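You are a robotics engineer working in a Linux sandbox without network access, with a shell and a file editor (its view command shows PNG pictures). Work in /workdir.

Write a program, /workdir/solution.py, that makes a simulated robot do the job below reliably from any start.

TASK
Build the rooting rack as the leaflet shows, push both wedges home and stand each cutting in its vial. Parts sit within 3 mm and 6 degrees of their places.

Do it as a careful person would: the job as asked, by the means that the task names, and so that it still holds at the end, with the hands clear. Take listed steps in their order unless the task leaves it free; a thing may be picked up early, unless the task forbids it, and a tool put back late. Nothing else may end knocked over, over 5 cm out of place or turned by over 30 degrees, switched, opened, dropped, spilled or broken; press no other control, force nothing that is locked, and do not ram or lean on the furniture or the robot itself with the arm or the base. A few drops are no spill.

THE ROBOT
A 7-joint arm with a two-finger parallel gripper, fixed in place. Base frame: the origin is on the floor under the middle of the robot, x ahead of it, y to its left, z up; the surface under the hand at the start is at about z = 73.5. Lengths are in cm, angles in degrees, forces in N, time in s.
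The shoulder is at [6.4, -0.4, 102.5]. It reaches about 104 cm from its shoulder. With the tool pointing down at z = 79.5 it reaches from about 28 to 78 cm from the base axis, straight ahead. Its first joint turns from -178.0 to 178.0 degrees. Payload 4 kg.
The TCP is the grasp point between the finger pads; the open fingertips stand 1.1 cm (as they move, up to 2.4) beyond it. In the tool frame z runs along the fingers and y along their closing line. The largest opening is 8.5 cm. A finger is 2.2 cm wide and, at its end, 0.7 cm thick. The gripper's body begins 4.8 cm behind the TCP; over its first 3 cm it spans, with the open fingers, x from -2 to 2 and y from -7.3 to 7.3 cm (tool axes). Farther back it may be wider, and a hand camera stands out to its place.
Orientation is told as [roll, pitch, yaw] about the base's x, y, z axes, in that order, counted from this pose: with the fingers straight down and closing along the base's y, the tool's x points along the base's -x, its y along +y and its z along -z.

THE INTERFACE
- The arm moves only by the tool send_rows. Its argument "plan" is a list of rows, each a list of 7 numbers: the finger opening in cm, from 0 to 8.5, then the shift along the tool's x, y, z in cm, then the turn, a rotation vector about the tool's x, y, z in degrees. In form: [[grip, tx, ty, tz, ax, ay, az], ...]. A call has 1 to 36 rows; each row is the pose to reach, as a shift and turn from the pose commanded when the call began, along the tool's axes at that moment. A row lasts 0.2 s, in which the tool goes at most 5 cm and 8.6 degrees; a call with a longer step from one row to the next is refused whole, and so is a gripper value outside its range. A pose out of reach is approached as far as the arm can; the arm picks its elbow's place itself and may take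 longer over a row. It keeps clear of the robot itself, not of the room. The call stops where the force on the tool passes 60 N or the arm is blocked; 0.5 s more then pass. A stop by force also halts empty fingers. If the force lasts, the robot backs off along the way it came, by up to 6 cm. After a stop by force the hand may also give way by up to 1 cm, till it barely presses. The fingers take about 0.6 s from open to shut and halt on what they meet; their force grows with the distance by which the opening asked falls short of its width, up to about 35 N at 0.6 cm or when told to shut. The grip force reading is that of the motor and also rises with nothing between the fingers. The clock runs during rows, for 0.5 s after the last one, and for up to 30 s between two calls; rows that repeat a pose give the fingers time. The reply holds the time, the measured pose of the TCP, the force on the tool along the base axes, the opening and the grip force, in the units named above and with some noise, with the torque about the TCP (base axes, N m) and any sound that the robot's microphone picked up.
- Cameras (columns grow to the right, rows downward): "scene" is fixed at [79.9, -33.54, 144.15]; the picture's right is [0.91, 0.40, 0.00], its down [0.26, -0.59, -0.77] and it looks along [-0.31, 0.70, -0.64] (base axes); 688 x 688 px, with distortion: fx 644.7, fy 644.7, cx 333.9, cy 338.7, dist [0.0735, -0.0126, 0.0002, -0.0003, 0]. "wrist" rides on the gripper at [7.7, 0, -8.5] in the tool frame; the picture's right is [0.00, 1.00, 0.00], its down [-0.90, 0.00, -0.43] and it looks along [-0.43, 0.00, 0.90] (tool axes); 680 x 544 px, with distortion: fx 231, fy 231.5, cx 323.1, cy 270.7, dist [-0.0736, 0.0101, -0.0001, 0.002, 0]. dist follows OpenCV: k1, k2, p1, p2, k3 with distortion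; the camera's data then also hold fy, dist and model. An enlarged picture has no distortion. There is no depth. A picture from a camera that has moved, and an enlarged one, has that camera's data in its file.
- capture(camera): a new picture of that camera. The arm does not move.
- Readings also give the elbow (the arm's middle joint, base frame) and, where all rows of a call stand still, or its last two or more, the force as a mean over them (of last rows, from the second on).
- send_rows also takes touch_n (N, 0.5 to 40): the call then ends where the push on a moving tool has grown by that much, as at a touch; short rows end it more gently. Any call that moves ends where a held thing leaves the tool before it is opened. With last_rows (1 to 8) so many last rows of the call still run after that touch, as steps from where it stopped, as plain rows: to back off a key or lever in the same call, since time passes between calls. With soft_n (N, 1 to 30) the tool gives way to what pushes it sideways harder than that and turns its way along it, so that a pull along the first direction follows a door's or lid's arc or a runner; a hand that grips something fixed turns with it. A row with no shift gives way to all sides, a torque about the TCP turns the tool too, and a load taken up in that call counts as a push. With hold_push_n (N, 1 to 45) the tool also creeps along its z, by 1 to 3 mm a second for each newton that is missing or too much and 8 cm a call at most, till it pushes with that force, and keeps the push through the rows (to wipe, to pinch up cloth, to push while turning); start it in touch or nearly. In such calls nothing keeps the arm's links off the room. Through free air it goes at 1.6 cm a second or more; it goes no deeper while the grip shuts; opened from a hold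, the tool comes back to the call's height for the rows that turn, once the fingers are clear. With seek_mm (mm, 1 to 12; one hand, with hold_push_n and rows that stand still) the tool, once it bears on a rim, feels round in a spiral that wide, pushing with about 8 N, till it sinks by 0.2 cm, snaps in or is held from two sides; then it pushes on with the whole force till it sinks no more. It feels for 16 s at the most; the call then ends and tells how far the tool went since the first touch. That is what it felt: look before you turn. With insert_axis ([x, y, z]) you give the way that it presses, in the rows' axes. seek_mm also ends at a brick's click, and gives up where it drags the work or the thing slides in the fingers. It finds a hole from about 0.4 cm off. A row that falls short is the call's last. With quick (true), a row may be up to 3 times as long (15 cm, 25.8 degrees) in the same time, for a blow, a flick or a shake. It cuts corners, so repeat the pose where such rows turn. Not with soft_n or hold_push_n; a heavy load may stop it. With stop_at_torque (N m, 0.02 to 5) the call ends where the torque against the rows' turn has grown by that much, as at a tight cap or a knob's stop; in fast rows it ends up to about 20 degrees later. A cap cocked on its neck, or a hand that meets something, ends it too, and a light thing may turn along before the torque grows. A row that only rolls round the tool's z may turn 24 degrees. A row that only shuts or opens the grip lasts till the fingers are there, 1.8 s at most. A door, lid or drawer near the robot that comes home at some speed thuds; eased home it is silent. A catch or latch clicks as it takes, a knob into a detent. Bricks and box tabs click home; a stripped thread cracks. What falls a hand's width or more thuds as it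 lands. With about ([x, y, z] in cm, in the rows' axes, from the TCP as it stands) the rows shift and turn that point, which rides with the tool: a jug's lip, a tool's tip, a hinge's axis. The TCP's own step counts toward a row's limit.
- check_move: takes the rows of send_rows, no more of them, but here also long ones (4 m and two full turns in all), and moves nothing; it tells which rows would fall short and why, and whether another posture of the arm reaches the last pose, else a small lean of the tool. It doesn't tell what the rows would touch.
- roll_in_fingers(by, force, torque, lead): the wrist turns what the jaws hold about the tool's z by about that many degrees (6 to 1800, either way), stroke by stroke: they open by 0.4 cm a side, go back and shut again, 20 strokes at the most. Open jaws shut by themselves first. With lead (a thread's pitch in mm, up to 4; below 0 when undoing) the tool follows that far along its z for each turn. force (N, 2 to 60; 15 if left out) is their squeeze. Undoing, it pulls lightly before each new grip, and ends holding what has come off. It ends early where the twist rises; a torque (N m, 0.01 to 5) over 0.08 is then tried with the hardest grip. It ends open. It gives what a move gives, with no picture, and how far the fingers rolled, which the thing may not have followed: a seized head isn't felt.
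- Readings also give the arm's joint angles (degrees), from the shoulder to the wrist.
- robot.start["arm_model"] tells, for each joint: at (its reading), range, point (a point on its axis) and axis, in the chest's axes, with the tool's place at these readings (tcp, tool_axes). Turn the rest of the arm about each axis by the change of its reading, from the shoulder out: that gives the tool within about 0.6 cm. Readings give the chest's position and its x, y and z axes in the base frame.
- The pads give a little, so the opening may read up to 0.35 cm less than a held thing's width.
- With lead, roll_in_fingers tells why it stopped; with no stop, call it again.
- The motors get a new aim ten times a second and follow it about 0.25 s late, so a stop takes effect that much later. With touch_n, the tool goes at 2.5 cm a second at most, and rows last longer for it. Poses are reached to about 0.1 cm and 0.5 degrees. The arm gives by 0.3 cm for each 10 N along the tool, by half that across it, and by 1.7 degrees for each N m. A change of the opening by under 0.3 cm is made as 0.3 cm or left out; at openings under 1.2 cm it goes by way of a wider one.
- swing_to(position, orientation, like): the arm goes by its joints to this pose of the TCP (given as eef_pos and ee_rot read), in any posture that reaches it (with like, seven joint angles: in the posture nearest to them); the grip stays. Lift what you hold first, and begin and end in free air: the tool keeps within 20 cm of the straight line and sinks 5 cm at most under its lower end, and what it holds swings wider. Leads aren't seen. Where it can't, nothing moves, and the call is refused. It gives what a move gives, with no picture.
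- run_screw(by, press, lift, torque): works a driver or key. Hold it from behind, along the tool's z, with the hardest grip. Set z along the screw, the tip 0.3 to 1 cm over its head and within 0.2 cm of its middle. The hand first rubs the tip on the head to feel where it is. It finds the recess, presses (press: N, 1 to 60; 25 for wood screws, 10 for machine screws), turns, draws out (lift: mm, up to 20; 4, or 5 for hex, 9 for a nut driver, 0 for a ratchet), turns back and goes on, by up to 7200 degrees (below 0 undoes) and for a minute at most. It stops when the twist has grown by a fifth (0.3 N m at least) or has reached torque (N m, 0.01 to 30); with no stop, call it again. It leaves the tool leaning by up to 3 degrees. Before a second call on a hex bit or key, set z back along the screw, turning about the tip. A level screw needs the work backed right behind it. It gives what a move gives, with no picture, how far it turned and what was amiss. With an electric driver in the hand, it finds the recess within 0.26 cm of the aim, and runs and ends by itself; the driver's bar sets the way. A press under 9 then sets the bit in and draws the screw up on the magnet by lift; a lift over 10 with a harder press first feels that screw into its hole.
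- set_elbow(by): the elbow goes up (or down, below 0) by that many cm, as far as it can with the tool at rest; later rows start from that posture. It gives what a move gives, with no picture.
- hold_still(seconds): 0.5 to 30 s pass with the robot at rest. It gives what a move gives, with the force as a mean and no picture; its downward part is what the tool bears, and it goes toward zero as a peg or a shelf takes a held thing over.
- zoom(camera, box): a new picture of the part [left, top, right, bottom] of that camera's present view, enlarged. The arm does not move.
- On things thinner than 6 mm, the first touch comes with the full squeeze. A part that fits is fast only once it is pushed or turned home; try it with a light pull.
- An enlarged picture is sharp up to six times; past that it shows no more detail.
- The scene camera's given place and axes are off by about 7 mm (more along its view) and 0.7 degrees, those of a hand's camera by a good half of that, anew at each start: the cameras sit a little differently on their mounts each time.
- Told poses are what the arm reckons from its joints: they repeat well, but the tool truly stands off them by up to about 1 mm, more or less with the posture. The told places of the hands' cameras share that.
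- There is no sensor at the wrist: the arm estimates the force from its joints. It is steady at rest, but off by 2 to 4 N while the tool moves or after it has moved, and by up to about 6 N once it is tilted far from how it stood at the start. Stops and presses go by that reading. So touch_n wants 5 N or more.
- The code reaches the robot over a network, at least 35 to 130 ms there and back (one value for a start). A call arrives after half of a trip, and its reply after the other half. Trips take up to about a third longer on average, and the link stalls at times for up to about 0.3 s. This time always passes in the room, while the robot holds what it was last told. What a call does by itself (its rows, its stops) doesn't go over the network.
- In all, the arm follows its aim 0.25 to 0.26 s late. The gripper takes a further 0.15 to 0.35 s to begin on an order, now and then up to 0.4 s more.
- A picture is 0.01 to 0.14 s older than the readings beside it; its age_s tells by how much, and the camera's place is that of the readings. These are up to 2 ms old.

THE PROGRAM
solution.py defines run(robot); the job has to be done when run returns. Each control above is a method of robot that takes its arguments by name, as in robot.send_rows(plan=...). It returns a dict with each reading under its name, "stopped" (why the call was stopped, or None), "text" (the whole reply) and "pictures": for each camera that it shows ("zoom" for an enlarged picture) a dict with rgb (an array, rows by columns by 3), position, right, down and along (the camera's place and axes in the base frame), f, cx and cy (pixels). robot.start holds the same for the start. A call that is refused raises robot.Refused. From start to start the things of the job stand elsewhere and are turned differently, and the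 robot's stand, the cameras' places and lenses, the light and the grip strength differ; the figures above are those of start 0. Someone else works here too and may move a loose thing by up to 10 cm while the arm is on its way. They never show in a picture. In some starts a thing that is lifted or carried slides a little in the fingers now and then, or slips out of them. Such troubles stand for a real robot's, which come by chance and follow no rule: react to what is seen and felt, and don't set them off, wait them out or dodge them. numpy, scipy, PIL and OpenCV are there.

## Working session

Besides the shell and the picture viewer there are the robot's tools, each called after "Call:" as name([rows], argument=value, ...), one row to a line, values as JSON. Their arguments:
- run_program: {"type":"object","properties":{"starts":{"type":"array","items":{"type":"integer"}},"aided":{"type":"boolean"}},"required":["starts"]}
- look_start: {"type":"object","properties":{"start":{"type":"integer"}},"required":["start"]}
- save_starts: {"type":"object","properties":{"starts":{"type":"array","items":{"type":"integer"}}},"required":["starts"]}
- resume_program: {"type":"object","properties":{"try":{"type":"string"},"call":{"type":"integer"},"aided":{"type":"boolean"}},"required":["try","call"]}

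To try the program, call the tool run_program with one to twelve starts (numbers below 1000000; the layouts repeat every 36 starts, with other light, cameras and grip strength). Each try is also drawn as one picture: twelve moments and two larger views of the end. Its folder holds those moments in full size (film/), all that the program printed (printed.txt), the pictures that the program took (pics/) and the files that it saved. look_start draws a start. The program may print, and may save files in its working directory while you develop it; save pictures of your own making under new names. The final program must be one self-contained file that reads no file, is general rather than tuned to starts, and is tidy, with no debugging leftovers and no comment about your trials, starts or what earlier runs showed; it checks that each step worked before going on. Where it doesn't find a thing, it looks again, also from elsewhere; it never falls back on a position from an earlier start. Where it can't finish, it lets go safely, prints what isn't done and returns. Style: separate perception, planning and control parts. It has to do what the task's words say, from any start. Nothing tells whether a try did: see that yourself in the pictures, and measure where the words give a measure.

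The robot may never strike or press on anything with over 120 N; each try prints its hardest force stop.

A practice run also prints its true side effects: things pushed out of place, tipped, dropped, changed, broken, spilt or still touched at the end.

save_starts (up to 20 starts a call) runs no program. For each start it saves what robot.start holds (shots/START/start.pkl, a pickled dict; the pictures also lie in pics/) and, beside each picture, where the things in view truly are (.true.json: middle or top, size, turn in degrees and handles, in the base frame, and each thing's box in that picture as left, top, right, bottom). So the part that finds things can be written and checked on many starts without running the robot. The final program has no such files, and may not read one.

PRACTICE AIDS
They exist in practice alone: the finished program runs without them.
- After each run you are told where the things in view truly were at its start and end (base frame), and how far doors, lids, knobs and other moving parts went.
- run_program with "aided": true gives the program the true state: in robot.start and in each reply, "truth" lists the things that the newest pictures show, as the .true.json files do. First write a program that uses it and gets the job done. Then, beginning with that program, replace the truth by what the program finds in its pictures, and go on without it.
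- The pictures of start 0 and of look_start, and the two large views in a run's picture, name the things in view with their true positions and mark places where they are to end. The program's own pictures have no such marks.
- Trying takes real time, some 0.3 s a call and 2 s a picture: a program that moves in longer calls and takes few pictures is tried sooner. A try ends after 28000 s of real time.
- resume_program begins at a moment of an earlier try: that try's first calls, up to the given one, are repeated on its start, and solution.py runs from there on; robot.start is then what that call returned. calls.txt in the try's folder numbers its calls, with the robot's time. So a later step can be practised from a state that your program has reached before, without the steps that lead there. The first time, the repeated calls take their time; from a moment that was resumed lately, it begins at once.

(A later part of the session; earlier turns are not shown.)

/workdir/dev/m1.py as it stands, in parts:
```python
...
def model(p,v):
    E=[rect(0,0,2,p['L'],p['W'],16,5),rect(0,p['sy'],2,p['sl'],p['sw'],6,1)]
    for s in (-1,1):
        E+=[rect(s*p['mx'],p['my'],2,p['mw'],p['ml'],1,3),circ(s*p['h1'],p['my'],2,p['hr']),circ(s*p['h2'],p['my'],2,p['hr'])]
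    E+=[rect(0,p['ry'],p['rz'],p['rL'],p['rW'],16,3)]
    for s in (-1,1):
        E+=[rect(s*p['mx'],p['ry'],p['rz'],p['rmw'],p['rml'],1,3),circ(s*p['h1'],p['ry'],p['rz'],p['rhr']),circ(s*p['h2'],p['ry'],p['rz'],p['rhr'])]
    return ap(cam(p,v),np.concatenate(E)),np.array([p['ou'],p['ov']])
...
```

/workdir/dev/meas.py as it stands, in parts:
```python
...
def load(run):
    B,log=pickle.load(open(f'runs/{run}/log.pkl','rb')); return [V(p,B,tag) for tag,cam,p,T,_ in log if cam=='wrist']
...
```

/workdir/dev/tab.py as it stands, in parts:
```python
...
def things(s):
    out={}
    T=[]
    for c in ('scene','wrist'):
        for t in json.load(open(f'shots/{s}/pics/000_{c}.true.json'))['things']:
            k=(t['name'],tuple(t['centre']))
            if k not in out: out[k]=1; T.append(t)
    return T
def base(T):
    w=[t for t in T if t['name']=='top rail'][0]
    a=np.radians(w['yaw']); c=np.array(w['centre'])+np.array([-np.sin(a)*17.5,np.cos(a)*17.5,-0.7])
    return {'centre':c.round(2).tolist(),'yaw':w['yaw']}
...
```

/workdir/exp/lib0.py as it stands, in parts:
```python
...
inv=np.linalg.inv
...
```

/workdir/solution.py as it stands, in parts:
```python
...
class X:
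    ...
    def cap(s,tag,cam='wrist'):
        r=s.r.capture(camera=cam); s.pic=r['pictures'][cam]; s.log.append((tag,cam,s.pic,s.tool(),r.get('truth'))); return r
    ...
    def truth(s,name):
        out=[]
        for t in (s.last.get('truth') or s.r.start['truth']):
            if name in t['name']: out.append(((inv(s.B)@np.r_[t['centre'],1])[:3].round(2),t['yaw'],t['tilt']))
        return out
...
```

View /workdir/view/a.png

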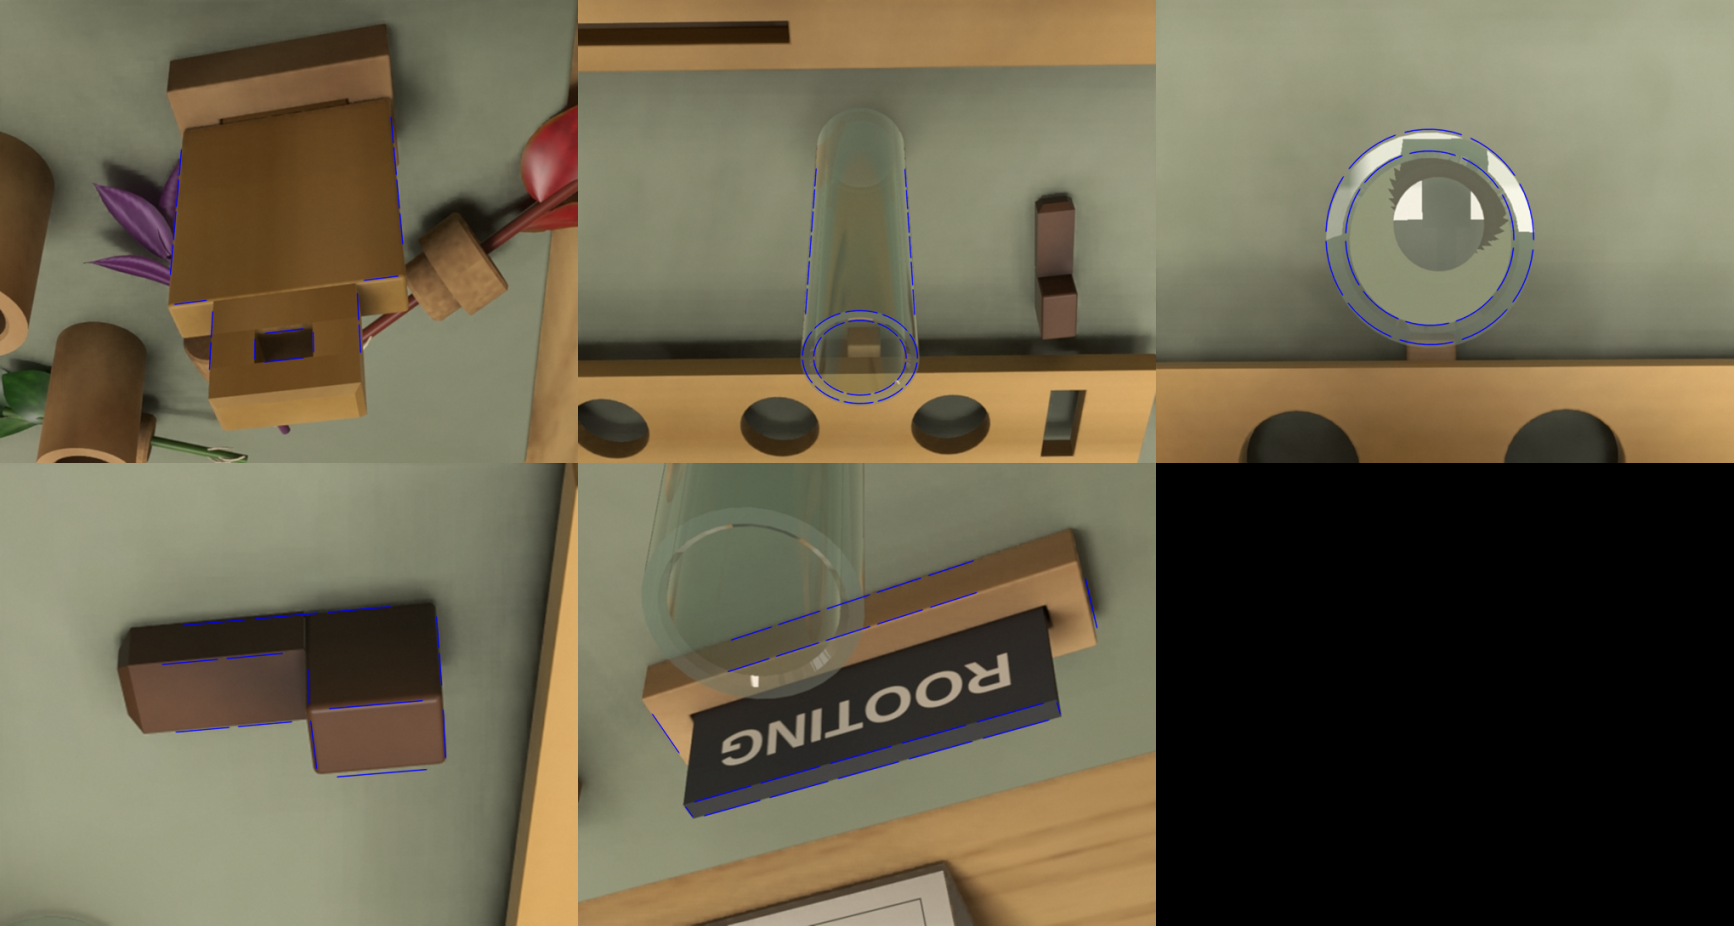

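View /workdir/view/b.png

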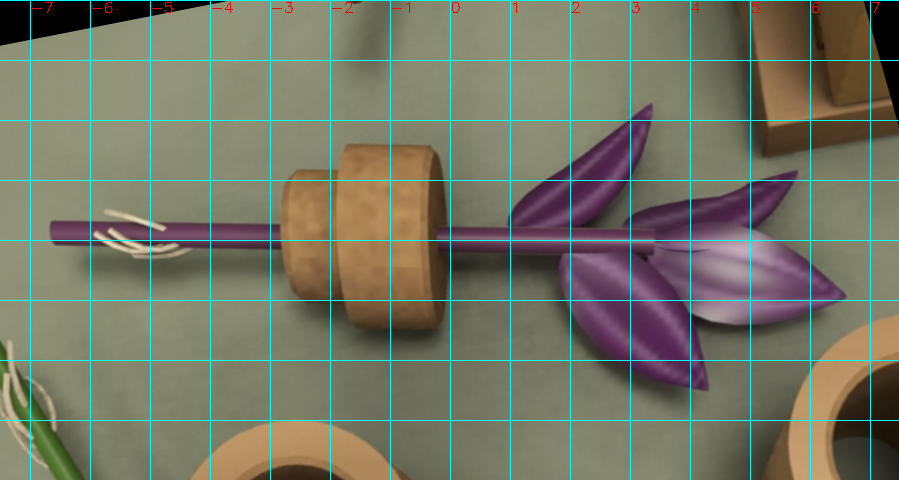

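```bash
cd /workdir; cat > src/00_geometry.py <<'EOF'
"""Builds the rooting rack: cheeks, slate, top rail, wedges, vials and cuttings, in that order.

Lengths are in cm and angles in degrees. Poses are 4 x 4 matrices in the board frame: its origin
lies on the work board under the middle of the rack, x runs along the rack to the right, y away
from the robot and z up.
"""
import itertools
from dataclasses import dataclass, field
from functools import lru_cache

import cv2
import numpy as np
from numpy.linalg import inv, norm
from scipy import ndimage
from scipy.spatial.transform import Rotation

# ==================================================================================================
# Geometry
# ==================================================================================================

X, Y, Z = np.eye(3)


def unit(v):
    v = np.asarray(v, float)
    return v / (norm(v, axis=-1, keepdims=True) + 1e-12)


def rigid(rotation=np.eye(3), position=(0, 0, 0)):
    pose = np.eye(4)
    pose[:3, :3], pose[:3, 3] = rotation, position
    return pose


def shift(*position):
    return rigid(position=np.ravel(position))


def turn(axis, angle):
    return rigid(Rotation.from_rotvec(unit(axis) * angle, degrees=True).as_matrix())


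def twist(step):
    """The pose for a shift and a rotation vector, six numbers in all."""
    return rigid(Rotation.from_rotvec(step[3:], degrees=True).as_matrix(), step[:3])


def untwist(pose):
    return np.r_[pose[:3, 3], Rotation.from_matrix(pose[:3, :3]).as_rotvec(degrees=True)]


def frame(position, z, x):
    """The pose with the given z axis whose x axis comes nearest to the given one."""
    z = unit(z)
    x = unit(x - z * np.dot(z, x))
    return rigid(np.c_[x, np.cross(z, x), z], position)


def apply(pose, points):
    return np.asarray(points, float) @ pose[:3, :3].T + pose[:3, 3]


def heading(angle):
    return np.array([np.cos(np.radians(angle)), np.sin(np.radians(angle)), 0.0])


def bearing(v):
    return np.degrees(np.arctan2(v[1], v[0]))


def angle_between(a, b):
    return np.degrees(np.arccos(np.clip(np.dot(unit(a), unit(b)), -1, 1)))


def gap(a, b):
    """The distance and the angle between two poses."""
    step = untwist(inv(a) @ b)
    return norm(step[:3]), norm(step[3:])


class Solid:
    """A box, or a cylinder about its own z axis."""

    def __init__(self, pose, half, is_round=False):
        self.pose, self.half, self.is_round = pose, np.asarray(half, float), is_round

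    def moved(self, pose):
        return Solid(pose @ self.pose, self.half, self.is_round)

    def local(self, points):
        return (points - self.pose[:3, 3]) @ self.pose[:3, :3]

    def distance(self, points):
        """Signed distance of points from the surface."""
        q = np.abs(self.local(points))
        if self.is_round:
            out = np.stack([np.hypot(q[..., 0], q[..., 1]), q[..., 2]], -1) - self.half[1:]
        else:
            out = q - self.half
        return norm(np.maximum(out, 0), axis=-1) + np.minimum(out.max(-1), 0)

    def hides(self, eye, points, swell=-0.03):
        """Which of the points lie behind this solid as seen from the eye."""
        origin, half = self.local(eye), self.half + swell
        ray = self.local(points) - origin + 1e-9
        a, b = (-half - origin) / ray, (half - origin) / ray
        enter, leave = np.minimum(a, b).max(-1), np.maximum(a, b).min(-1)
        if self.is_round:
            square = (ray[..., :2] ** 2).sum(-1)
            nearest = -(ray[..., :2] @ origin[:2]) / square
            room = nearest ** 2 - (origin[:2] @ origin[:2] - half[0] ** 2) / square
            chord = np.where(room > 0, np.sqrt(np.abs(room)), -1)
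            enter, leave = np.maximum(enter, nearest - chord), np.minimum(leave, nearest + chord)
        return (enter < leave) & (enter < 1) & (leave > 0)

    def skin(self, spacing):
        """Points spread over the surface."""
        ticks = [np.linspace(-h, h, int(np.ceil(2 * h / spacing)) + 1) for h in self.half]
        if self.is_round:
            count = max(6, int(2 * np.pi * self.half[0] / spacing) + 1)
            ring = self.half[0] * heading_fan(count)
            points = np.vstack([ring + z * Z for z in ticks[2]] + [ticks[2][[0, -1], None] * Z])
        else:
            points = np.stack(np.meshgrid(*ticks), -1).reshape(-1, 3)
            points = points[(np.abs(points) > self.half - 1e-6).any(1)]
        return apply(self.pose, points)


def heading_fan(count):
    return np.array([heading(a) for a in np.arange(count) * 360 / count])


def box(x, y, z):
    """A box between the given (low, high) bounds."""
    bounds = np.array([x, y, z], float)
    return Solid(shift(bounds.mean(1)), np.abs(bounds[:, 1] - bounds[:, 0]) / 2)


def post(radius, z, x=0.0, y=0.0):
    return Solid(shift(x, y, np.mean(z)), (radius, radius, (z[1] - z[0]) / 2), True)


def span(half):
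    return -half, half


PIECE = 7  # points to a piece of edge


def line(a, b, length=1.2):
    """A straight edge cut into pieces of about the given length, without its very ends."""
    a, b = np.asarray(a, float), np.asarray(b, float)
    count, end = max(1, round(norm(b - a) / length)), min(0.2, 0.15 / norm(b - a))
    return a + np.linspace(end, 1 - end, count * PIECE).reshape(count, PIECE, 1) * (b - a)


def circle(radius, z, x=0.0, y=0.0, count=12):
    return (radius * heading_fan(count * PIECE) + (x, y, z)).reshape(count, PIECE, 3)


def outline(corners, length=1.2):
    return np.vstack([line(a, b, length) for a, b in zip(corners, np.roll(corners, -1, 0))])


def rectangle(x, y, z, length=1.2):
    corners = [(x[0], y[0], z), (x[1], y[0], z), (x[1], y[1], z), (x[0], y[1], z)]
    return outline(np.array(corners), length)


def prism(corners, half_depth, length=1.2):
    """The edges of a flat figure extruded to both sides by the vector half_depth."""
    corners = np.array(corners, float)
    return np.vstack([outline(corners + half_depth, length), outline(corners - half_depth, length)]
                     + [line(c - half_depth, c + half_depth, length) for c in corners])


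@dataclass
class Shape:
    """A rigid thing in its own frame."""
    edges: np.ndarray                            # pieces of its sharp edges
    solids: list                                 # the room that it takes up
    rods: list = field(default_factory=list)     # (radius, from z, to z) of its round sides
    opaque: list = None                          # the solids that hide things; all, if not given
    contrast: float = 7.0                        # grey levels of an edge that is just plain to see

    def __post_init__(self):
        self.opaque = self.solids if self.opaque is None else self.opaque
        self.skin = np.vstack([solid.skin(0.7) for solid in self.solids])

    def pieces(self, eye):
        """The edges and, as seen from the eye, the contours of the round sides."""
        pieces, away = [self.edges], np.hypot(eye[0], eye[1])
        for radius, low, high in self.rods:
            if away > 1.2 * radius:
                for side in span(np.degrees(np.arccos(radius / away))):
                    foot = radius * heading(bearing(eye) + side)
                    pieces.append(line(foot + low * Z, foot + high * Z, 0.7))
        return np.vstack(pieces)


EOF
cat > src/10_kit.py <<'EOF'
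# ==================================================================================================
# The kit and the hand
# ==================================================================================================

BOARD_HEIGHT = 74.4                    # over the floor, roughly; it is measured at the start
BOARD_X, BOARD_Y, TABLE_Z = (-44, 44), (-23.5, 9), -0.9
BASE_TOP, RAIL_SEAT, RAIL_TOP, SOCKET_FLOOR = 2.0, 8.2, 9.2, 1.0
MORTISE_X, SOCKETS_X, SLOT_Y = 13.8, (-9.6, -3.2, 3.2, 9.6), -3.5
VIAL_RADIUS, VIAL_LENGTH = 1.4, 11.0
RINGS = list(itertools.product((-31.0, -23.5), (-7.5, -16.0)))
TUBES = list(itertools.product((23.5, 32.0), (-7.5, -16.0)))
CHEEK_RESTS = (shift(-22.5, 1.5, 1.2), shift(22.5, 1.5, 1.2))
SLATE_REST, RAIL_REST = shift(-33.5, 2.5, 0.35), shift(0, -17.5, 1.2)


def pierced_top(half_width, z):
    """The top edges that the base and the rail share: outline, mortises and round holes."""
    return np.vstack([rectangle(span(17), span(half_width), z, 2.0)]
                     + [rectangle((x - 0.64, x + 0.64), span(1.64), z) for x in span(MORTISE_X)]
                     + [circle(1.46, z, x, count=10) for x in SOCKETS_X])


def mirrored(half_profile):
    return [(0, y, z) for y, z in half_profile] + [(0, -y, z) for y, z in half_profile[::-1]]


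BASE = Shape(np.vstack([pierced_top(4.5, BASE_TOP),
                        rectangle(span(4.54), (SLOT_Y - 0.29, SLOT_Y + 0.29), BASE_TOP)]),
             [box(span(17), span(4.5), (0, BASE_TOP))])
FIXTURES = Shape(
    np.vstack([circle(r, 1.2, x, y, 8) for x, y in RINGS for r in (1.48, 2.0)]
              + [circle(r, 5.4, x, y, 8) for x, y in TUBES for r in (1.1, 1.7)]),
    [post(2.0, (0, 1.2), x, y) for x, y in RINGS] + [post(1.7, (0, 5.4), x, y) for x, y in TUBES]
    + [box(span(1.7), span(2.8), (-1.2, 0)).moved(rest) for rest in CHEEK_RESTS]
    + [box((-39.05, -27.95), (1.3, 3.7), (0, 1.2))]
    + [box((x - 0.5, x + 0.5), (-20.7, -14.3), (0, 1.2)) for x in span(6.4)])

# A cheek's origin is amid its lower shoulders, a cutting's under its collar, the others' underneath.
CHEEK = Shape(
    np.vstack([prism(mirrored([(1.6, -1), (1.6, 0), (2.7, 0), (2.7, 6.2), (1.6, 6.2), (1.6, 8.75)]),
                     0.6 * X, 0.9), prism(mirrored([(0.64, 7.2), (0.64, 8.04)]), 0.6 * X)]),
    [box(span(0.6), span(2.7), (0, 6.2)), box(span(0.6), span(1.6), (-1, 8.9))])
SLATE = Shape(prism([(-4.5, 0, 0), (4.5, 0, 0), (4.5, 0, 4), (-4.5, 0, 4)], 0.25 * Y, 0.9),
              [box(span(4.5), span(0.25), (0, 4))])
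RAIL = Shape(np.vstack([pierced_top(2.5, 1.0), rectangle(span(17), span(2.5), 0.0, 2.0)]),
             [box(span(17), span(2.5), (0, 1))])
WEDGE = Shape(prism([(-2.2, 0, 0), (2.1, 0, 0), (2.1, 0, 0.8), (-0.4, 0, 0.8), (-0.4, 0, 2),
                     (-2.2, 0, 2)], 0.6 * Y, 0.6),
              [box((-2.2, -0.4), span(0.6), (0, 2)), box(span(2.2), span(0.6), (0, 0.8))])
VIAL = Shape(np.vstack([circle(1.4, VIAL_LENGTH), circle(1.13, VIAL_LENGTH), circle(1.3, 0.05)]),
             [post(VIAL_RADIUS, (0, VIAL_LENGTH))], [(1.39, 0.3, VIAL_LENGTH)], [], 4.0)
CORK = [post(1.45, (0, 1.6)), post(1.07, (-1, 0)), post(0.2, (-4.8, 5.2))]
CUTTING = Shape(np.vstack([circle(1.42, 0.03), circle(1.42, 1.57), circle(1.0, -0.97)]),
                CORK + [box(span(2.6), span(0.9), (3.2, 8.3))],
                [(1.45, 0, 1.6), (1.07, -1, 0), (0.2, -4.8, -1), (0.2, 1.6, 3.2)], CORK)
LEAFLET = Shape(rectangle(span(21), (0, 29.7), 0.0, 2.5), [box(span(21), (0, 29.7), (-0.5, 0))])

PAD_LENGTH = 3.75


def fingertip(opening):
    """How far the fingertips stand beyond the TCP; the fingers swing on links."""
    return np.sqrt(5.715 ** 2 - (opening / 2 - 0.52) ** 2) - 3.28


def link(a, b, half_width, half_thickness):
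    a, b = np.array(a, float), np.array(b, float)
    return Solid(frame((a + b) / 2, b - a, X), (half_width, half_thickness, norm(b - a) / 2 + 0.5))


@lru_cache(maxsize=None)
def hand_solids(opening):
    """The hand in the tool frame, pads first."""
    tip, half = fingertip(opening), opening / 2
    crank = np.interp(opening, (0, 4, 8.5), (5.7, 6.3, 6.3)), -6.3 - 0.29 * opening
    finger = [box(span(1.1), (half, half + 0.7), (tip - PAD_LENGTH, tip)),
              box(span(0.75), (half + 0.7, half + 1.35), (tip - 4.2, tip - 0.65)),
              box(span(1.4), (half + 0.15, half + 2.5), (tip - 5.6, tip - 3.9)),
              link((0, half + 2.5, tip - 5), (0, *crank), 1.7, 0.65),
              link((0, half + 0.75, tip - 4.6), (0, 1.27, -7.9), 1.95, 0.6),
              link((0, 3.5, -8.6), (0, *crank), 0.6, 0.8)]
    return [part.moved(turn(Z, side)) for part in finger for side in (0, 180)] + [
        box(span(1.5), span(2.6), (-7, -4.8)), box(span(1.5), span(4.2), (-10.2, -6.8)),
        post(3.8, (-24, -10.1)), box((-5.7, -3.4), span(1.4), (-12.5, -8.2)),
        box((3.5, 8), span(4.8), (-17.7, -13.9)), box((3.5, 7), span(0.7), (-13.3, -10.2)),
        box((6.2, 9.9), span(1.4), (-11.7, -8.1))]


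@lru_cache(maxsize=None)
def hand_skin(opening):
    return np.vstack([solid.skin(0.6 if k < 4 else 1.5)
                      for k, solid in enumerate(hand_solids(opening))])


EOF
cat > src/20_fitting.py <<'EOF'
# ==================================================================================================
# Perception: pictures and edge fitting
# ==================================================================================================

class View:
    """A picture with its camera; for the wrist camera also with the hand that stands in it."""

    def __init__(self, picture, tool=None, opening=8.5):
        self.rgb = np.asarray(picture["rgb"], np.float32)
        self.size = np.array(self.rgb.shape[1::-1])
        self.focal = np.array([picture["f"], picture.get("fy", picture["f"])])
        self.centre = np.array([picture["cx"], picture["cy"]]) - 0.5
        self.distortion = picture.get("dist", np.zeros(5))
        self.camera = self.told = told_camera(picture)
        self.tool, self.opening = tool, round(opening, 1)

    @property
    def eye(self):
        return self.camera[:3, 3]

    def pixels(self, local):
        """Where points given in the camera's axes appear."""
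        k1, k2, p1, p2, k3 = self.distortion
        xy = np.clip(local[..., :2] / np.maximum(local[..., 2:], 1e-3), -2.5, 2.5)
        x, y = xy[..., 0], xy[..., 1]
        r2 = x * x + y * y
        radial = 1 + r2 * (k1 + r2 * (k2 + r2 * k3))
        return np.stack([x * radial + 2 * p1 * x * y + p2 * (r2 + 2 * x * x),
                         y * radial + 2 * p2 * x * y + p1 * (r2 + 2 * y * y)],
                        -1) * self.focal + self.centre

    def project(self, points):
        return self.pixels(apply(inv(self.camera), points))

    def shows(self, points, hiders=()):
        """Which points lie inside the picture, and neither behind the hand nor behind a hider."""
        local = apply(inv(self.camera), points)
        uv = self.pixels(local)
        seen = (local[..., 2] > 2) & (uv > 3).all(-1) & (uv < self.size - 4).all(-1)
        hand = [] if self.tool is None else hand_solids(self.opening)[:-4]
        for solid, swell in ([(s.moved(self.tool), 0.1) for s in hand]
                             + [(s, -0.03) for s in hiders]):
            seen[seen] = ~solid.hides(self.eye, points[seen], swell)
        return seen


def told_camera(picture):
    axes = np.c_[picture["right"], picture["down"], picture["along"]]
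    return rigid(Rotation.from_matrix(axes).as_matrix(), picture["position"])


def sample(image, uv):
    """The image's values at the given pixels."""
    flat = np.asarray(uv, np.float32).reshape(-1, 2)
    padded = np.resize(flat, (-(-len(flat) // 1024), 1024, 2))
    values = cv2.remap(image, padded, None, cv2.INTER_LINEAR, borderMode=cv2.BORDER_REPLICATE)
    return values.reshape(padded.size // 2, -1)[:len(flat)].reshape(uv.shape[:-1] + image.shape[2:])


def visible_pieces(view, shape, pose, hiders=()):
    """The pieces of a shape's edges that a view shows in full."""
    pieces = shape.pieces(apply(inv(pose), view.eye))
    probes = apply(pose, pieces[:, ::3])
    seen = view.shows(probes, [*hiders, *(s.moved(pose) for s in shape.opaque)]).all(1)
    ends = view.project(probes)
    return pieces[seen & (norm(ends[:, 0] - ends[:, -1], axis=1) > 1.5)]


REACH = 40  # samples to either side of a model edge


def scan_edges(view, curves, x, spread, contrast):
    """Looks for the picture's edges across each model piece.

    Gives how each piece moves with the parameters and, for each place across it, where the nearest
    edge is and how plain; all in samples, whose size in pixels comes last.
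    """
    uv = view.pixels(curves(x))
    normal = unit(np.gradient(uv, axis=1)[..., ::-1] * (1, -1))
    rate = np.stack([((view.pixels(curves(x + step)) - uv) * normal).sum(-1).mean(1) / 1e-3
                     for step in 1e-3 * np.eye(len(x))], 1)
    size = np.maximum(0.6, 2.5 * norm(rate * spread, axis=1) / REACH)
    across = size[:, None, None] * np.arange(-REACH, REACH + 1)
    profile = sample(view.rgb, uv[:, :, None] + normal[:, :, None] * across[..., None]).mean(1)
    slope = 3.0 * norm(ndimage.gaussian_filter1d(profile, 1.5, axis=1, order=1), axis=2)
    before, after = np.roll(slope, 1, 1), np.roll(slope, -1, 1)
    peak = ((slope > before) & (slope >= after) & (slope > 0.5 * contrast)
            & (slope > 0.3 * ndimage.maximum_filter1d(slope, 11, axis=1)))
    peak[:, [0, -1]], slope[:, [0, -1]] = True, 0
    place = np.arange(-REACH, REACH + 1) + np.clip(
        0.5 * (before - after) / (before - 2 * slope + after - 1e-9), -0.5, 0.5)
    nearest = tuple(ndimage.distance_transform_edt(~peak, (1e3, 1), False, True))
    plain = slope ** 2 / (slope ** 2 + contrast ** 2)
    return rate / size[:, None], place[nearest], plain[nearest], size


def align(sightings, spread, contrast, guesses=120, rounds=3):
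    """Finds the parameters that lay model edges on the pictures' edges.

    A sighting is a view and a function from the parameters to edge pieces in that camera's axes.
    The parameters are expected within about their spread of zero. Gives them, and the share of the
    pieces that an edge supports.
    """
    spread, random = np.asarray(spread, float), np.random.default_rng(0)
    x, support = np.zeros(len(spread)), 0.0
    for narrow in 0.3 ** np.arange(rounds):
        scans = [scan_edges(view, curves, x, spread * narrow, contrast)
                 for view, curves in sightings]
        rate, place, plain, _ = (np.concatenate(column) for column in zip(*scans))
        rows, prior = np.arange(len(rate)), np.diag(3.0 / spread ** 2)
        moments = (rate[:, :, None] * rate[:, None, :]).reshape(len(rate), -1)
        steps = random.normal(size=(guesses if narrow == 1 else 12, len(x))) * spread * narrow
        steps[0] = 0
        for width in (7, 5, 4, 3, 2, 1.6, 1.6, 1.6):
            moved = steps @ rate.T
            at = np.clip(np.rint(moved).astype(int) + REACH, 0, 2 * REACH)
            miss = place[rows, at] - moved
            weight = plain[rows, at] * np.exp(-0.5 * (miss / width) ** 2)
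            stiffness = (weight @ moments).reshape(-1, len(x), len(x)) + prior
            pull = (weight * miss) @ rate - (x + steps) @ prior
            steps += np.linalg.solve(stiffness, pull[..., None])[..., 0]
        best = np.argmax(weight.sum(1) - 0.5 * (((x + steps) / spread) ** 2).sum(1))
        x, support = x + steps[best], weight[best].mean()
    return x, support


def fit_pose(views, shape, pose, spread, hiders=(), axes=None, **search):
    """Refines a shape's pose; gives it with its support.

    The spread is the expected error along and about the axes of the pose `axes`, which by default
    is the shape's own. A zero holds that freedom still.
    """
    axes, spread = pose if axes is None else axes, np.asarray(spread, float)
    free = np.eye(6)[spread > 0]

    def posed(x):
        return axes @ twist(x @ free) @ inv(axes) @ pose

    def sighting(view, pieces):
        return view, lambda x: apply(inv(view.camera) @ posed(x), pieces)

    shown = [(view, visible_pieces(view, shape, pose, hiders)) for view in views]
    sightings = [sighting(view, pieces) for view, pieces in shown if len(pieces)]
    if sum(len(pieces) for _, pieces in shown) < 8:
        return pose, 0.0
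    x, support = align(sightings, spread[spread > 0], shape.contrast, **search)
    return posed(x), support


EOF
cat > src/22_board.py <<'EOF'
# ==================================================================================================
# Perception: the work board and the wrist camera's true mount
# ==================================================================================================

def greenness(rgb):
    """A hue measure that shade leaves alone: high on the board and on glass, low on wood."""
    return np.log((rgb[..., 1] + 6) / (rgb[..., 0] + 6))


def ground_grid(x, y, z, cell):
    xs, ys = np.arange(x[0], x[1] + 1e-6, cell), np.arange(y[0], y[1] + 1e-6, cell)
    return np.stack([*np.meshgrid(xs, ys), np.full((len(ys), len(xs)), float(z))], -1)


def guess_board(views):
    """The board's rough pose in the robot's frame, from its pattern of green and wood."""
    cell, best = 0.8, (-np.inf, None)
    ground = ground_grid((-60, 140), (-130, 130), BOARD_HEIGHT + 1, cell)
    maps = []
    for view in views:
        seen, hue = view.shows(ground), sample(greenness(view.rgb), view.project(ground))
        local = [cv2.blur(np.float32(a), (21, 21)) for a in (hue * seen, seen)]
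        maps.append(np.clip(hue - local[0] / (local[1] + 1e-3), -0.12, 0.12) * seen)
    evidence, patch = np.float32(sum(maps)), ground_grid(span(52), span(52), 0.5, cell)
    wood = [*BASE.solids, box(span(17), (-20, -15), (0, 2)), *FIXTURES.solids]
    plan = np.where(box(BOARD_X, BOARD_Y, span(2)).distance(patch) < 0, 1.0, -1.0)
    plan[np.min([solid.distance(patch) for solid in wood], 0) < 0] = -1.0
    plan = np.float32(plan - cv2.blur(plan, (21, 21)))
    middle = (len(plan) - 1) / 2
    for yaw in range(0, 360, 2):
        spin = cv2.getRotationMatrix2D((middle, middle), -yaw, 1)
        match = cv2.filter2D(evidence, -1, cv2.warpAffine(plan, spin, plan.shape))
        match[ground @ heading(yaw + 90) < 30] = -np.inf  # the rack faces the robot
        at = np.unravel_index(np.argmax(match), match.shape)
        if match[at] > best[0]:
            best = match[at], shift(*ground[at][:2], BOARD_HEIGHT) @ turn(Z, yaw)
    return best[1]


LANDMARKS = Shape(np.vstack([BASE.edges, FIXTURES.edges, apply(RAIL_REST, pierced_top(2.5, 1.0))]),
                  [*BASE.solids, *FIXTURES.solids, RAIL.solids[0].moved(RAIL_REST),
                   *(s.moved(rest) for rest in CHEEK_RESTS for s in CHEEK.solids)])


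def calibrate(views):
    """Fits the board's pose and the camera's mount at once, to wrist views from all round.

    Gives the correction to either, and the support.
    """
    def corrections(x):
        return twist(np.r_[x[:3], 0, 0, x[3]]), twist(x[4:])

    def sighting(view):
        pieces = visible_pieces(view, LANDMARKS, np.eye(4))

        def curves(x):
            board, mount = corrections(x)
            return apply(inv(view.camera @ mount) @ board, pieces)
        return view, curves

    x, support = align([sighting(view) for view in views], [0.4] * 10, LANDMARKS.contrast, 30, 4)
    return *corrections(x), support


EOF
cat > src/30_kinematics.py <<'EOF'
# ==================================================================================================
# Planning: the arm's postures and paths
# ==================================================================================================

class Kinematics:
    """The arm's joints in the board frame. Every method works on many postures at once."""

    MARGIN = np.array([10, 8, 10, 6, 12, 6, 12])

    def __init__(self, model, chest):
        self.at, limits = np.array(model["at"]), np.array(model["range"])
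        self.low, self.high = limits[:, 0] + self.MARGIN, limits[:, 1] - self.MARGIN
        self.low[3] = 14  # short of a straight elbow, where the arm loses its way
        self.points, self.axes = apply(chest, model["point"]), unit(model["axis"]) @ chest[:3, :3].T
        tool_axes = Rotation.from_matrix(np.transpose(model["tool_axes"])).as_matrix()
        self.tool = chest @ rigid(tool_axes, model["tcp"])
        self.shoulder, self.ahead = self.points[1], bearing(chest[:3, 0])

    def forward(self, q):
        """The tool's poses, and a point on each joint's axis with that axis."""
        poses, points, axes = np.tile(np.eye(4), (len(q), 1, 1)), [], []
        for point, axis, angle in zip(self.points, self.axes, np.radians(q - self.at).T):
            points.append(poses[:, :3, :3] @ point + poses[:, :3, 3])
            axes.append(poses[:, :3, :3] @ axis)
            joint = np.tile(np.eye(4), (len(q), 1, 1))
            joint[:, :3, :3] = Rotation.from_rotvec(angle[:, None] * axis).as_matrix()
            joint[:, :3, 3] = point - joint[:, :3, :3] @ point
            poses = poses @ joint
        return poses @ self.tool, np.stack(points, 1), np.stack(axes, 1)

    def follow(self, goals, q, steps=12, limited=True):
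        """The postures near q, with the same elbow swivel, that come nearest to the goals."""
        q, lever = np.array(q, float), 20.0
        for _ in range(steps):
            poses, points, axes = self.forward(q)
            spin = Rotation.from_matrix(goals[:, :3, :3] @ poses[:, :3, :3].transpose(0, 2, 1))
            error = np.hstack([goals[:, :3, 3] - poses[:, :3, 3], lever * spin.as_rotvec()])
            rates = np.concatenate([np.cross(axes, poses[:, None, :3, 3] - points), lever * axes], 2)
            rates[:, 2] = 0
            damped = rates.transpose(0, 2, 1) @ rates + np.eye(6)
            step = np.degrees(rates @ np.linalg.solve(damped, error[..., None]))[..., 0]
            q += step * np.minimum(1, 35 / (np.abs(step).max(1, keepdims=True) + 1e-9))
            q = np.clip(q, self.low, self.high) if limited else (q + 180) % 360 - 180
        return q, norm(error, axis=1) < 0.1

    def solve(self, goals, swivel=0.0):
        """Elbow-up postures for the goals, with the forearm rolled least, and which are valid."""
        wrists = goals[:, :3, 3] - 31 * goals[:, :3, 2] - self.shoulder
        q = np.tile([0.0, 30, swivel, 85, 0, 60, 0], (len(goals), 1))
        q[:, 0] = (bearing(wrists.T) - self.ahead + 180) % 360 - 180
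        q[:, 6] = (bearing(goals[:, :3, 0].T) - bearing(wrists.T) + 180) % 360 - 180
        q, valid = self.follow(goals, q, 22, limited=False)
        return q, valid & self.allowed(q)

    def allowed(self, q):
        return ((q >= self.low) & (q <= self.high)).all(1) & (q[:, 1] > -35)

    def strain(self, q):
        """Grows as joints near their limits."""
        room = np.minimum(q - self.low, self.high - q)
        return (np.maximum(0, 1 - room / 25) ** 2).sum(1)


EOF
cat > src/40_control.py <<'EOF'
# ==================================================================================================
# Control
# ==================================================================================================

FINGERS_DOWN = np.diag([-1.0, 1.0, -1.0])


class Setback(Exception):
    """A step did not work out; the job looks again and retries."""


def told_tool(reading):
    rotation = Rotation.from_euler("xyz", reading["ee_rot"], degrees=True).as_matrix()
    return rigid(rotation @ FINGERS_DOWN, reading["eef_pos"])


class Arm:
    """Moves the hand and takes pictures, all in the board frame."""

    def __init__(self, robot):
        self.robot, self.reading, self.opening = robot, robot.start, 8.5
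        self.told_mount = inv(told_tool(robot.start)) @ told_camera(robot.start["pictures"]["wrist"])
        self.mount_error = np.eye(4)
        self.set_board(np.eye(4))

    def set_board(self, board):
        start = self.robot.start
        chest = rigid(np.transpose(start["chest axes"]), start["chest position"])
        self.board, self.kinematics = board, Kinematics(start["arm_model"], inv(board) @ chest)

    @property
    def tool(self):
        return inv(self.board) @ told_tool(self.reading)

    @property
    def joints(self):
        return np.array(self.reading["joint angles"])

    @property
    def width(self):
        return self.reading["grip_width"]

    @property
    def force(self):
        return self.board[:3, :3].T @ self.reading.get("mean force", self.reading["force"])

    def placed(self, view):
        """Puts a view into the board frame."""
        view.camera = inv(self.board) @ view.told
        if view.on_wrist:
            view.tool = view.camera @ inv(self.told_mount)
            view.camera = view.camera @ self.mount_error
        return view

    def view(self, picture, camera):
        view = View(picture, opening=self.width)
        view.on_wrist = camera == "wrist"
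        return self.placed(view)

    def look(self, camera="wrist"):
        return self.view(self.robot.capture(camera=camera)["pictures"][camera], camera)

    def send(self, steps, **options):
        """Sends rows; tells why they were stopped, if they were."""
        plan = [[float(self.opening), *map(float, step)] for step in steps]
        self.reading = self.robot.send_rows(plan=plan, **options)
        return self.reading["stopped"]

    def trace(self, poses, stride=4.0, **options):
        """Takes the tool through closely spaced poses; tells why it was stopped, if it was."""
        poses = list(poses)
        while poses:
            origin, steps = inv(self.tool), [np.zeros(6)]
            while poses and len(steps) < 30 and norm(steps[-1][3:]) < 130:
                step = untwist(origin @ poses.pop(0))
                change = step - steps[-1]
                count = int(max(norm(change[:3]) / stride, norm(change[3:]) / 8.2)) + 1
                steps += list(np.linspace(steps[-1], step, count + 1)[1:])
            stopped = self.send(steps[1:], **options)
            if stopped:
                return stopped
        return None

    def glide(self, goal, stride=2.0, **options):
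        """Moves in a straight line."""
        start = self.tool
        step = untwist(inv(start) @ goal)
        count = int(max(norm(step[:3]) / stride, norm(step[3:]) / 5)) + 1
        return self.trace([start @ twist(step * (k + 1) / count) for k in range(count)], **options)

    def grip(self, opening):
        self.opening = opening
        self.send([np.zeros(6)])
        return self.width

    def swing(self, goal, posture):
        told = self.board @ goal
        angles = Rotation.from_matrix(told[:3, :3] @ FINGERS_DOWN).as_euler("xyz", degrees=True)
        self.reading = self.robot.swing_to(position=told[:3, 3].tolist(),
                                           orientation=angles.tolist(), like=posture.tolist())
        return self.reading["stopped"]


EOF
cat > dev/t_board.py <<'EOF'
import sys, pickle, time; sys.path.insert(0,'dev')
from tab import things, base
exec(''.join(open('src/'+f).read() for f in ('00_geometry.py','10_kit.py','20_fitting.py','22_board.py','30_kinematics.py','40_control.py')))
class R: pass
for s in range(26):
    r=R(); r.start=pickle.load(open(f'shots/{s}/start.pkl','rb')); arm=Arm(r); t=time.time()
    vs=[arm.view(r.start['pictures'][c],c) for c in ('scene','wrist')]
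    b=base(things(s)); B=shift(*b['centre'][:2],74.4)@turn(Z,b['yaw'])
    G=guess_board(vs); t1=time.time()-t
    F,sup=fit_pose(vs[:1],LANDMARKS,G,[1.2,1.2,0,0,0,1.5])
    print(s,untwist(inv(B)@G)[[0,1,5]].round(1),untwist(inv(B)@F)[[0,1,5]].round(1),round(sup,2),round(t1,1),round(time.time()-t,1),arm.told_mount[:3,3].round(2),arm.told_mount[:3,2].round(2),vs[1].focal[0],vs[1].size)
EOF
python3 dev/t_board.py
```

```text
0 [-0.  -1.1 -1. ] [ 1.6 -0.7  0.6] 0.43 0.9 0.9 [ 7.68  0.   -8.43] [-0.43 -0.    0.9 ] 231.0 [680 544]
1 [-0.1 -0.4 -0. ] [-0.6 -0.7 -0.3] 0.72 0.9 0.9 [ 7.69  0.   -8.42] [-0.43  0.    0.9 ] 231.0 [680 544]
2 [1.1 1.6 1. ] [1.5 2.1 0.4] 0.81 0.8 0.9 [ 7.67 -0.02 -8.43] [-0.43 -0.    0.9 ] 231.0 [680 544]
3 [-0.9 -0.6 -1. ] [ 0.5 -0.3 -0.6] 0.7 0.8 0.8 [ 7.7   0.   -8.42] [-0.43 -0.    0.9 ] 231.0 [680 544]
4 [-1.5  1.2 -0. ] [-2.   1.8 -0. ] 0.74 0.8 0.8 [ 7.67 -0.01 -8.44] [-0.43  0.    0.9 ] 231.0 [680 544]
5 [-1.2 -1.7  1. ] [ 0.1 -2.2 -0.3] 0.86 0.8 0.8 [ 7.73  0.   -8.42] [-0.43  0.    0.9 ] 231.0 [680 544]
6 [-1.1 -0.8  1. ] [-0.3 -0.7 -0.1] 0.79 0.8 0.8 [ 7.68  0.03 -8.44] [-0.43  0.    0.9 ] 231.0 [680 544]
7 [-0.  -0.7  1. ] [ 0.2 -0.5  0.7] 0.88 0.8 0.9 [ 7.7  -0.01 -8.41] [-0.43  0.    0.9 ] 231.0 [680 544]
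8 [-0.  -0.7 -1. ] [-0.7  0.2 -0.2] 0.76 0.8 0.9 [ 7.67  0.   -8.43] [-0.43  0.    0.9 ] 231.0 [680 544]
9 [ 0.5 -0.6 -0. ] [ 1.  -0.4 -0.1] 0.87 0.8 0.8 [ 7.7  -0.01 -8.39] [-0.43  0.    0.9 ] 231.0 [680 544]
10 [-1.6 -0.2 -1. ] [-1.8  0.7 -0.5] 0.47 0.8 0.8 [ 7.66 -0.   -8.4 ] [-0.43 -0.    0.9 ] 231.0 [680 544]
11 [ 0.1 -0.1 -1. ] [ 0.6  0.1 -0.2] 0.73 0.9 0.9 [ 7.7   0.01 -8.45] [-0.43 -0.    0.9 ] 231.0 [680 544]
12 [-0.6 -0.   1. ] [-0.2 -0.1  0.2] 0.76 0.8 0.8 [ 7.68  0.   -8.42] [-0.43 -0.    0.9 ] 231.0 [680 544]
13 [ 0.3 -0.6 -0. ] [ 0.7 -0.4 -0.2] 0.94 0.9 0.9 [ 7.72  0.02 -8.41] [-0.43 -0.    0.9 ] 231.0 [680 544]
14 [-0.6 -0.7  1. ] [ 0.1 -1.1  0. ] 0.56 0.8 0.9 [ 7.65 -0.02 -8.43] [-0.43  0.    0.9 ] 231.0 [680 544]
15 [-0.1  0.4  1. ] [ 1.6 -0.3  0.1] 0.37 0.8 0.8 [ 7.7   0.01 -8.43] [-0.43  0.    0.9 ] 231.0 [680 544]
16 [-1.1 -0.7  1. ] [-1.4 -1.1 -0.3] 0.59 0.8 0.8 [ 7.68  0.02 -8.45] [-0.43  0.    0.9 ] 231.0 [680 544]
17 [ 0.6 -1.3  1. ] [ 1.2 -1.9 -0.2] 0.69 0.8 0.8 [ 7.67 -0.01 -8.44] [-0.43 -0.    0.9 ] 231.0 [680 544]
18 [ 0.1 -0.7  1. ] [ 1.1 -1.3  0.3] 0.51 0.8 0.8 [ 7.67  0.01 -8.44] [-0.43 -0.    0.9 ] 231.0 [680 544]
19 [0.6 0.  1. ] [1.1 0.2 0.3] 0.54 0.8 0.8 [ 7.7  -0.   -8.42] [-0.43 -0.    0.9 ] 231.0 [680 544]
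20 [-1.  -0.5  1. ] [-1.4 -1.4  0.1] 0.43 0.8 0.9 [ 7.69  0.   -8.44] [-0.43 -0.    0.9 ] 231.0 [680 544]
21 [-0.1  0.4 -1. ] [ 0.2  0.4 -0.3] 0.78 0.8 0.8 [ 7.7  -0.01 -8.42] [-0.43  0.    0.9 ] 231.0 [680 544]
22 [-0.1 -0.6 -1. ] [-3.  -0.7  0.1] 0.63 0.8 0.8 [ 7.66 -0.01 -8.43] [-0.43 -0.    0.9 ] 231.0 [680 544]
23 [-0.8  0.4  1. ] [-1.5  0.7  0.2] 0.69 0.8 0.8 [ 7.71 -0.   -8.41] [-0.43 -0.    0.9 ] 231.0 [680 544]
24 [-0.5 -1.3 -1. ] [-0.6 -1.3  0.3] 0.65 0.7 0.8 [ 7.7  -0.02 -8.38] [-0.43  0.    0.9 ] 231.0 [680 544]
25 [-0.  -0.1 -1. ] [-0.2  0.1 -0.3] 0.9 0.7 0.8 [ 7.67  0.   -8.41] [-0.43  0.    0.9 ] 231.0 [680 544]
```

```bash
cd /workdir; cat > src/32_paths.py <<'EOF'
def clearance(points, solids, most=2.0):
    """For each set of points, its least distance from the solids, up to a cap."""
    least = np.full(len(points), most)
    owner, points = np.repeat(np.arange(len(points)), points.shape[1]), points.reshape(-1, 3)
    low, high = points.min(0), points.max(0)
    for solid in solids:
        centre, reach = solid.pose[:3, 3], np.abs(solid.pose[:3, :3]) @ solid.half + most
        if (centre + reach > low).all() and (centre - reach < high).all():
            near = np.flatnonzero(points[:, 2] < centre[2] + reach[2])
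            for axis in (0, 1):
                near = near[np.abs(points[near, axis] - centre[axis]) < reach[axis]]
            np.minimum.at(least, owner[near], solid.distance(points[near]))
    return least


def carried(poses, points):
    """The points, given in the tool frame, at each of the tool's poses."""
    return points @ poses[:, :3, :3].transpose(0, 2, 1) + poses[:, None, :3, 3]


def arm_clearance(kinematics, q, solids):
    """How far forearm and wrist stay from the solids."""
    poses, joints, _ = kinematics.forward(q)
    wrist = joints[:, 5, None]
    ends = np.stack([joints[:, 3], poses[:, :3, 3] - 22 * poses[:, :3, 2]], 1)
    spine = np.hstack([wrist + share * (ends - wrist) for share in (0, 0.3, 0.6, 1)])
    return clearance(spine, solids, 8.0) - 5.5


def between(*postures):
    """Closely spaced postures along straight lines in joint space."""
    legs = [np.linspace(a, b, int(np.abs((b - a) * (2, 2, 1, 2, 1, 1, 1)).max() / 6) + 2)[1:]
            for a, b in zip(postures, postures[1:])]
    return np.vstack(legs)


def plan_route(kinematics, start, goal, points, solids):
    """Postures from start to goal, as low as keeps the points (tool frame) clear; or None."""
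    ends = np.array([start, goal])
    poses = kinematics.forward(ends)[0]
    tight = clearance(carried(poses, points), solids, 2.5) - 0.2
    inward = unit((kinematics.shoulder - poses[:, :3, 3]) * (1, 1, 0))
    for level in (None, 16, 20, 24, 28, 33, 38):
        route = between(start, goal)
        if level is not None:
            lifted = poses.copy()
            lifted[:, 2, 3] = np.maximum(poses[:, 2, 3] + 1, level)
            above, reached = kinematics.follow(lifted, ends)
            lifted[~reached, :3, 3] += (0.4 * (lifted - poses)[:, 2, 3, None] * inward)[~reached]
            route = between(start, *kinematics.follow(lifted, above)[0], goal)
        along = kinematics.forward(route)[0]
        moved = norm(along[:, None, :3, 3] - poses[:, :3, 3], axis=2)
        needed = np.minimum(2.3, (tight + 0.1 * np.maximum(0, moved - 3)).min(1))
        if ((clearance(carried(along, points), solids, 2.5) >= needed).all()
                and arm_clearance(kinematics, route, solids).min() > 0):
            return route
    return None


def leaning(position, side, lean):
    """A tool pose with the camera towards the given bearing and the fingers leaning away from it."""
    return frame(position, -Z - np.tan(np.radians(lean)) * heading(side), heading(side))


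def nearest_posture(kinematics, goal):
    q = kinematics.solve(goal[None])[0]
    return kinematics.follow(goal[None], np.clip(q, kinematics.low, kinematics.high))[0][0]


EOF
cat > dev/build.sh <<'EOF'
#!/bin/bash
cd /workdir
cat src/*.py "$@" > solution.py
python3 -c "import ast;ast.parse(open('solution.py').read())"
EOF
chmod +x dev/build.sh
cat > exp/e4.py <<'EOF'
import pickle, time
SURVEY = [((20, -11, 22), 180, 12), ((-8, -11, 23), 180, 20), ((-30, -8, 22), 90, -10), ((0,-5,22),90,-62),
          ((0, -8, 22), 90, -10), ((31, -8, 20), 90, -10), ((8, -11, 23), 0, 20), ((-22, -9, 22), 0, 12)]
def run(robot):
    arm=Arm(robot); st=robot.start
    arm.set_board(guess_board([arm.view(st['pictures'][c],c) for c in ('scene','wrist')]))
    solids=[box(span(50),(-28,22),(-5,13)), box(span(50),(0,40),(-1,0)).moved(shift(0,10,0)@turn(X,60))]
    pics=[]; truth={}; views=[]
    order=SURVEY if arm.joints[6]>0 else SURVEY[::-1]
    for p,side,lean in order:
        G=leaning(p,side,lean); q=nearest_posture(arm.kinematics,G); t=time.time()
        route=plan_route(arm.kinematics,arm.joints,q,hand_skin(8.5),solids); t1=time.time()-t
        if route is None: print('no route'); continue
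        poses=arm.kinematics.forward(route)[0]
        s=arm.trace([*poses,poses[-1]])
        print(s,len(route),round(t1,2),round(time.time()-t,1),arm.reading['t'],np.round(gap(arm.tool,poses[-1]),1),np.round(gap(G,poses[-1]),1),(arm.joints-q).round())
        r=robot.capture(camera='wrist'); pics.append((r['pictures']['wrist'],{k:v for k,v in r.items() if k not in('pictures','truth')}))
        for x in r['truth']: truth[x['name'],tuple(x['centre'])]=x
        views.append(arm.view(r['pictures']['wrist'],'wrist'))
    r=robot.capture(camera='scene')
    pickle.dump(dict(start=st,board=arm.board,pics=pics,scene=r['pictures']['scene'],truth=list(truth.values())),open('survey.pkl','wb'))
    print(list(pics[0][1]),[x for x in truth.values() if x['name']=='leaflet'])
EOF
dev/build.sh exp/e4.py
```

```text
(no output)
```

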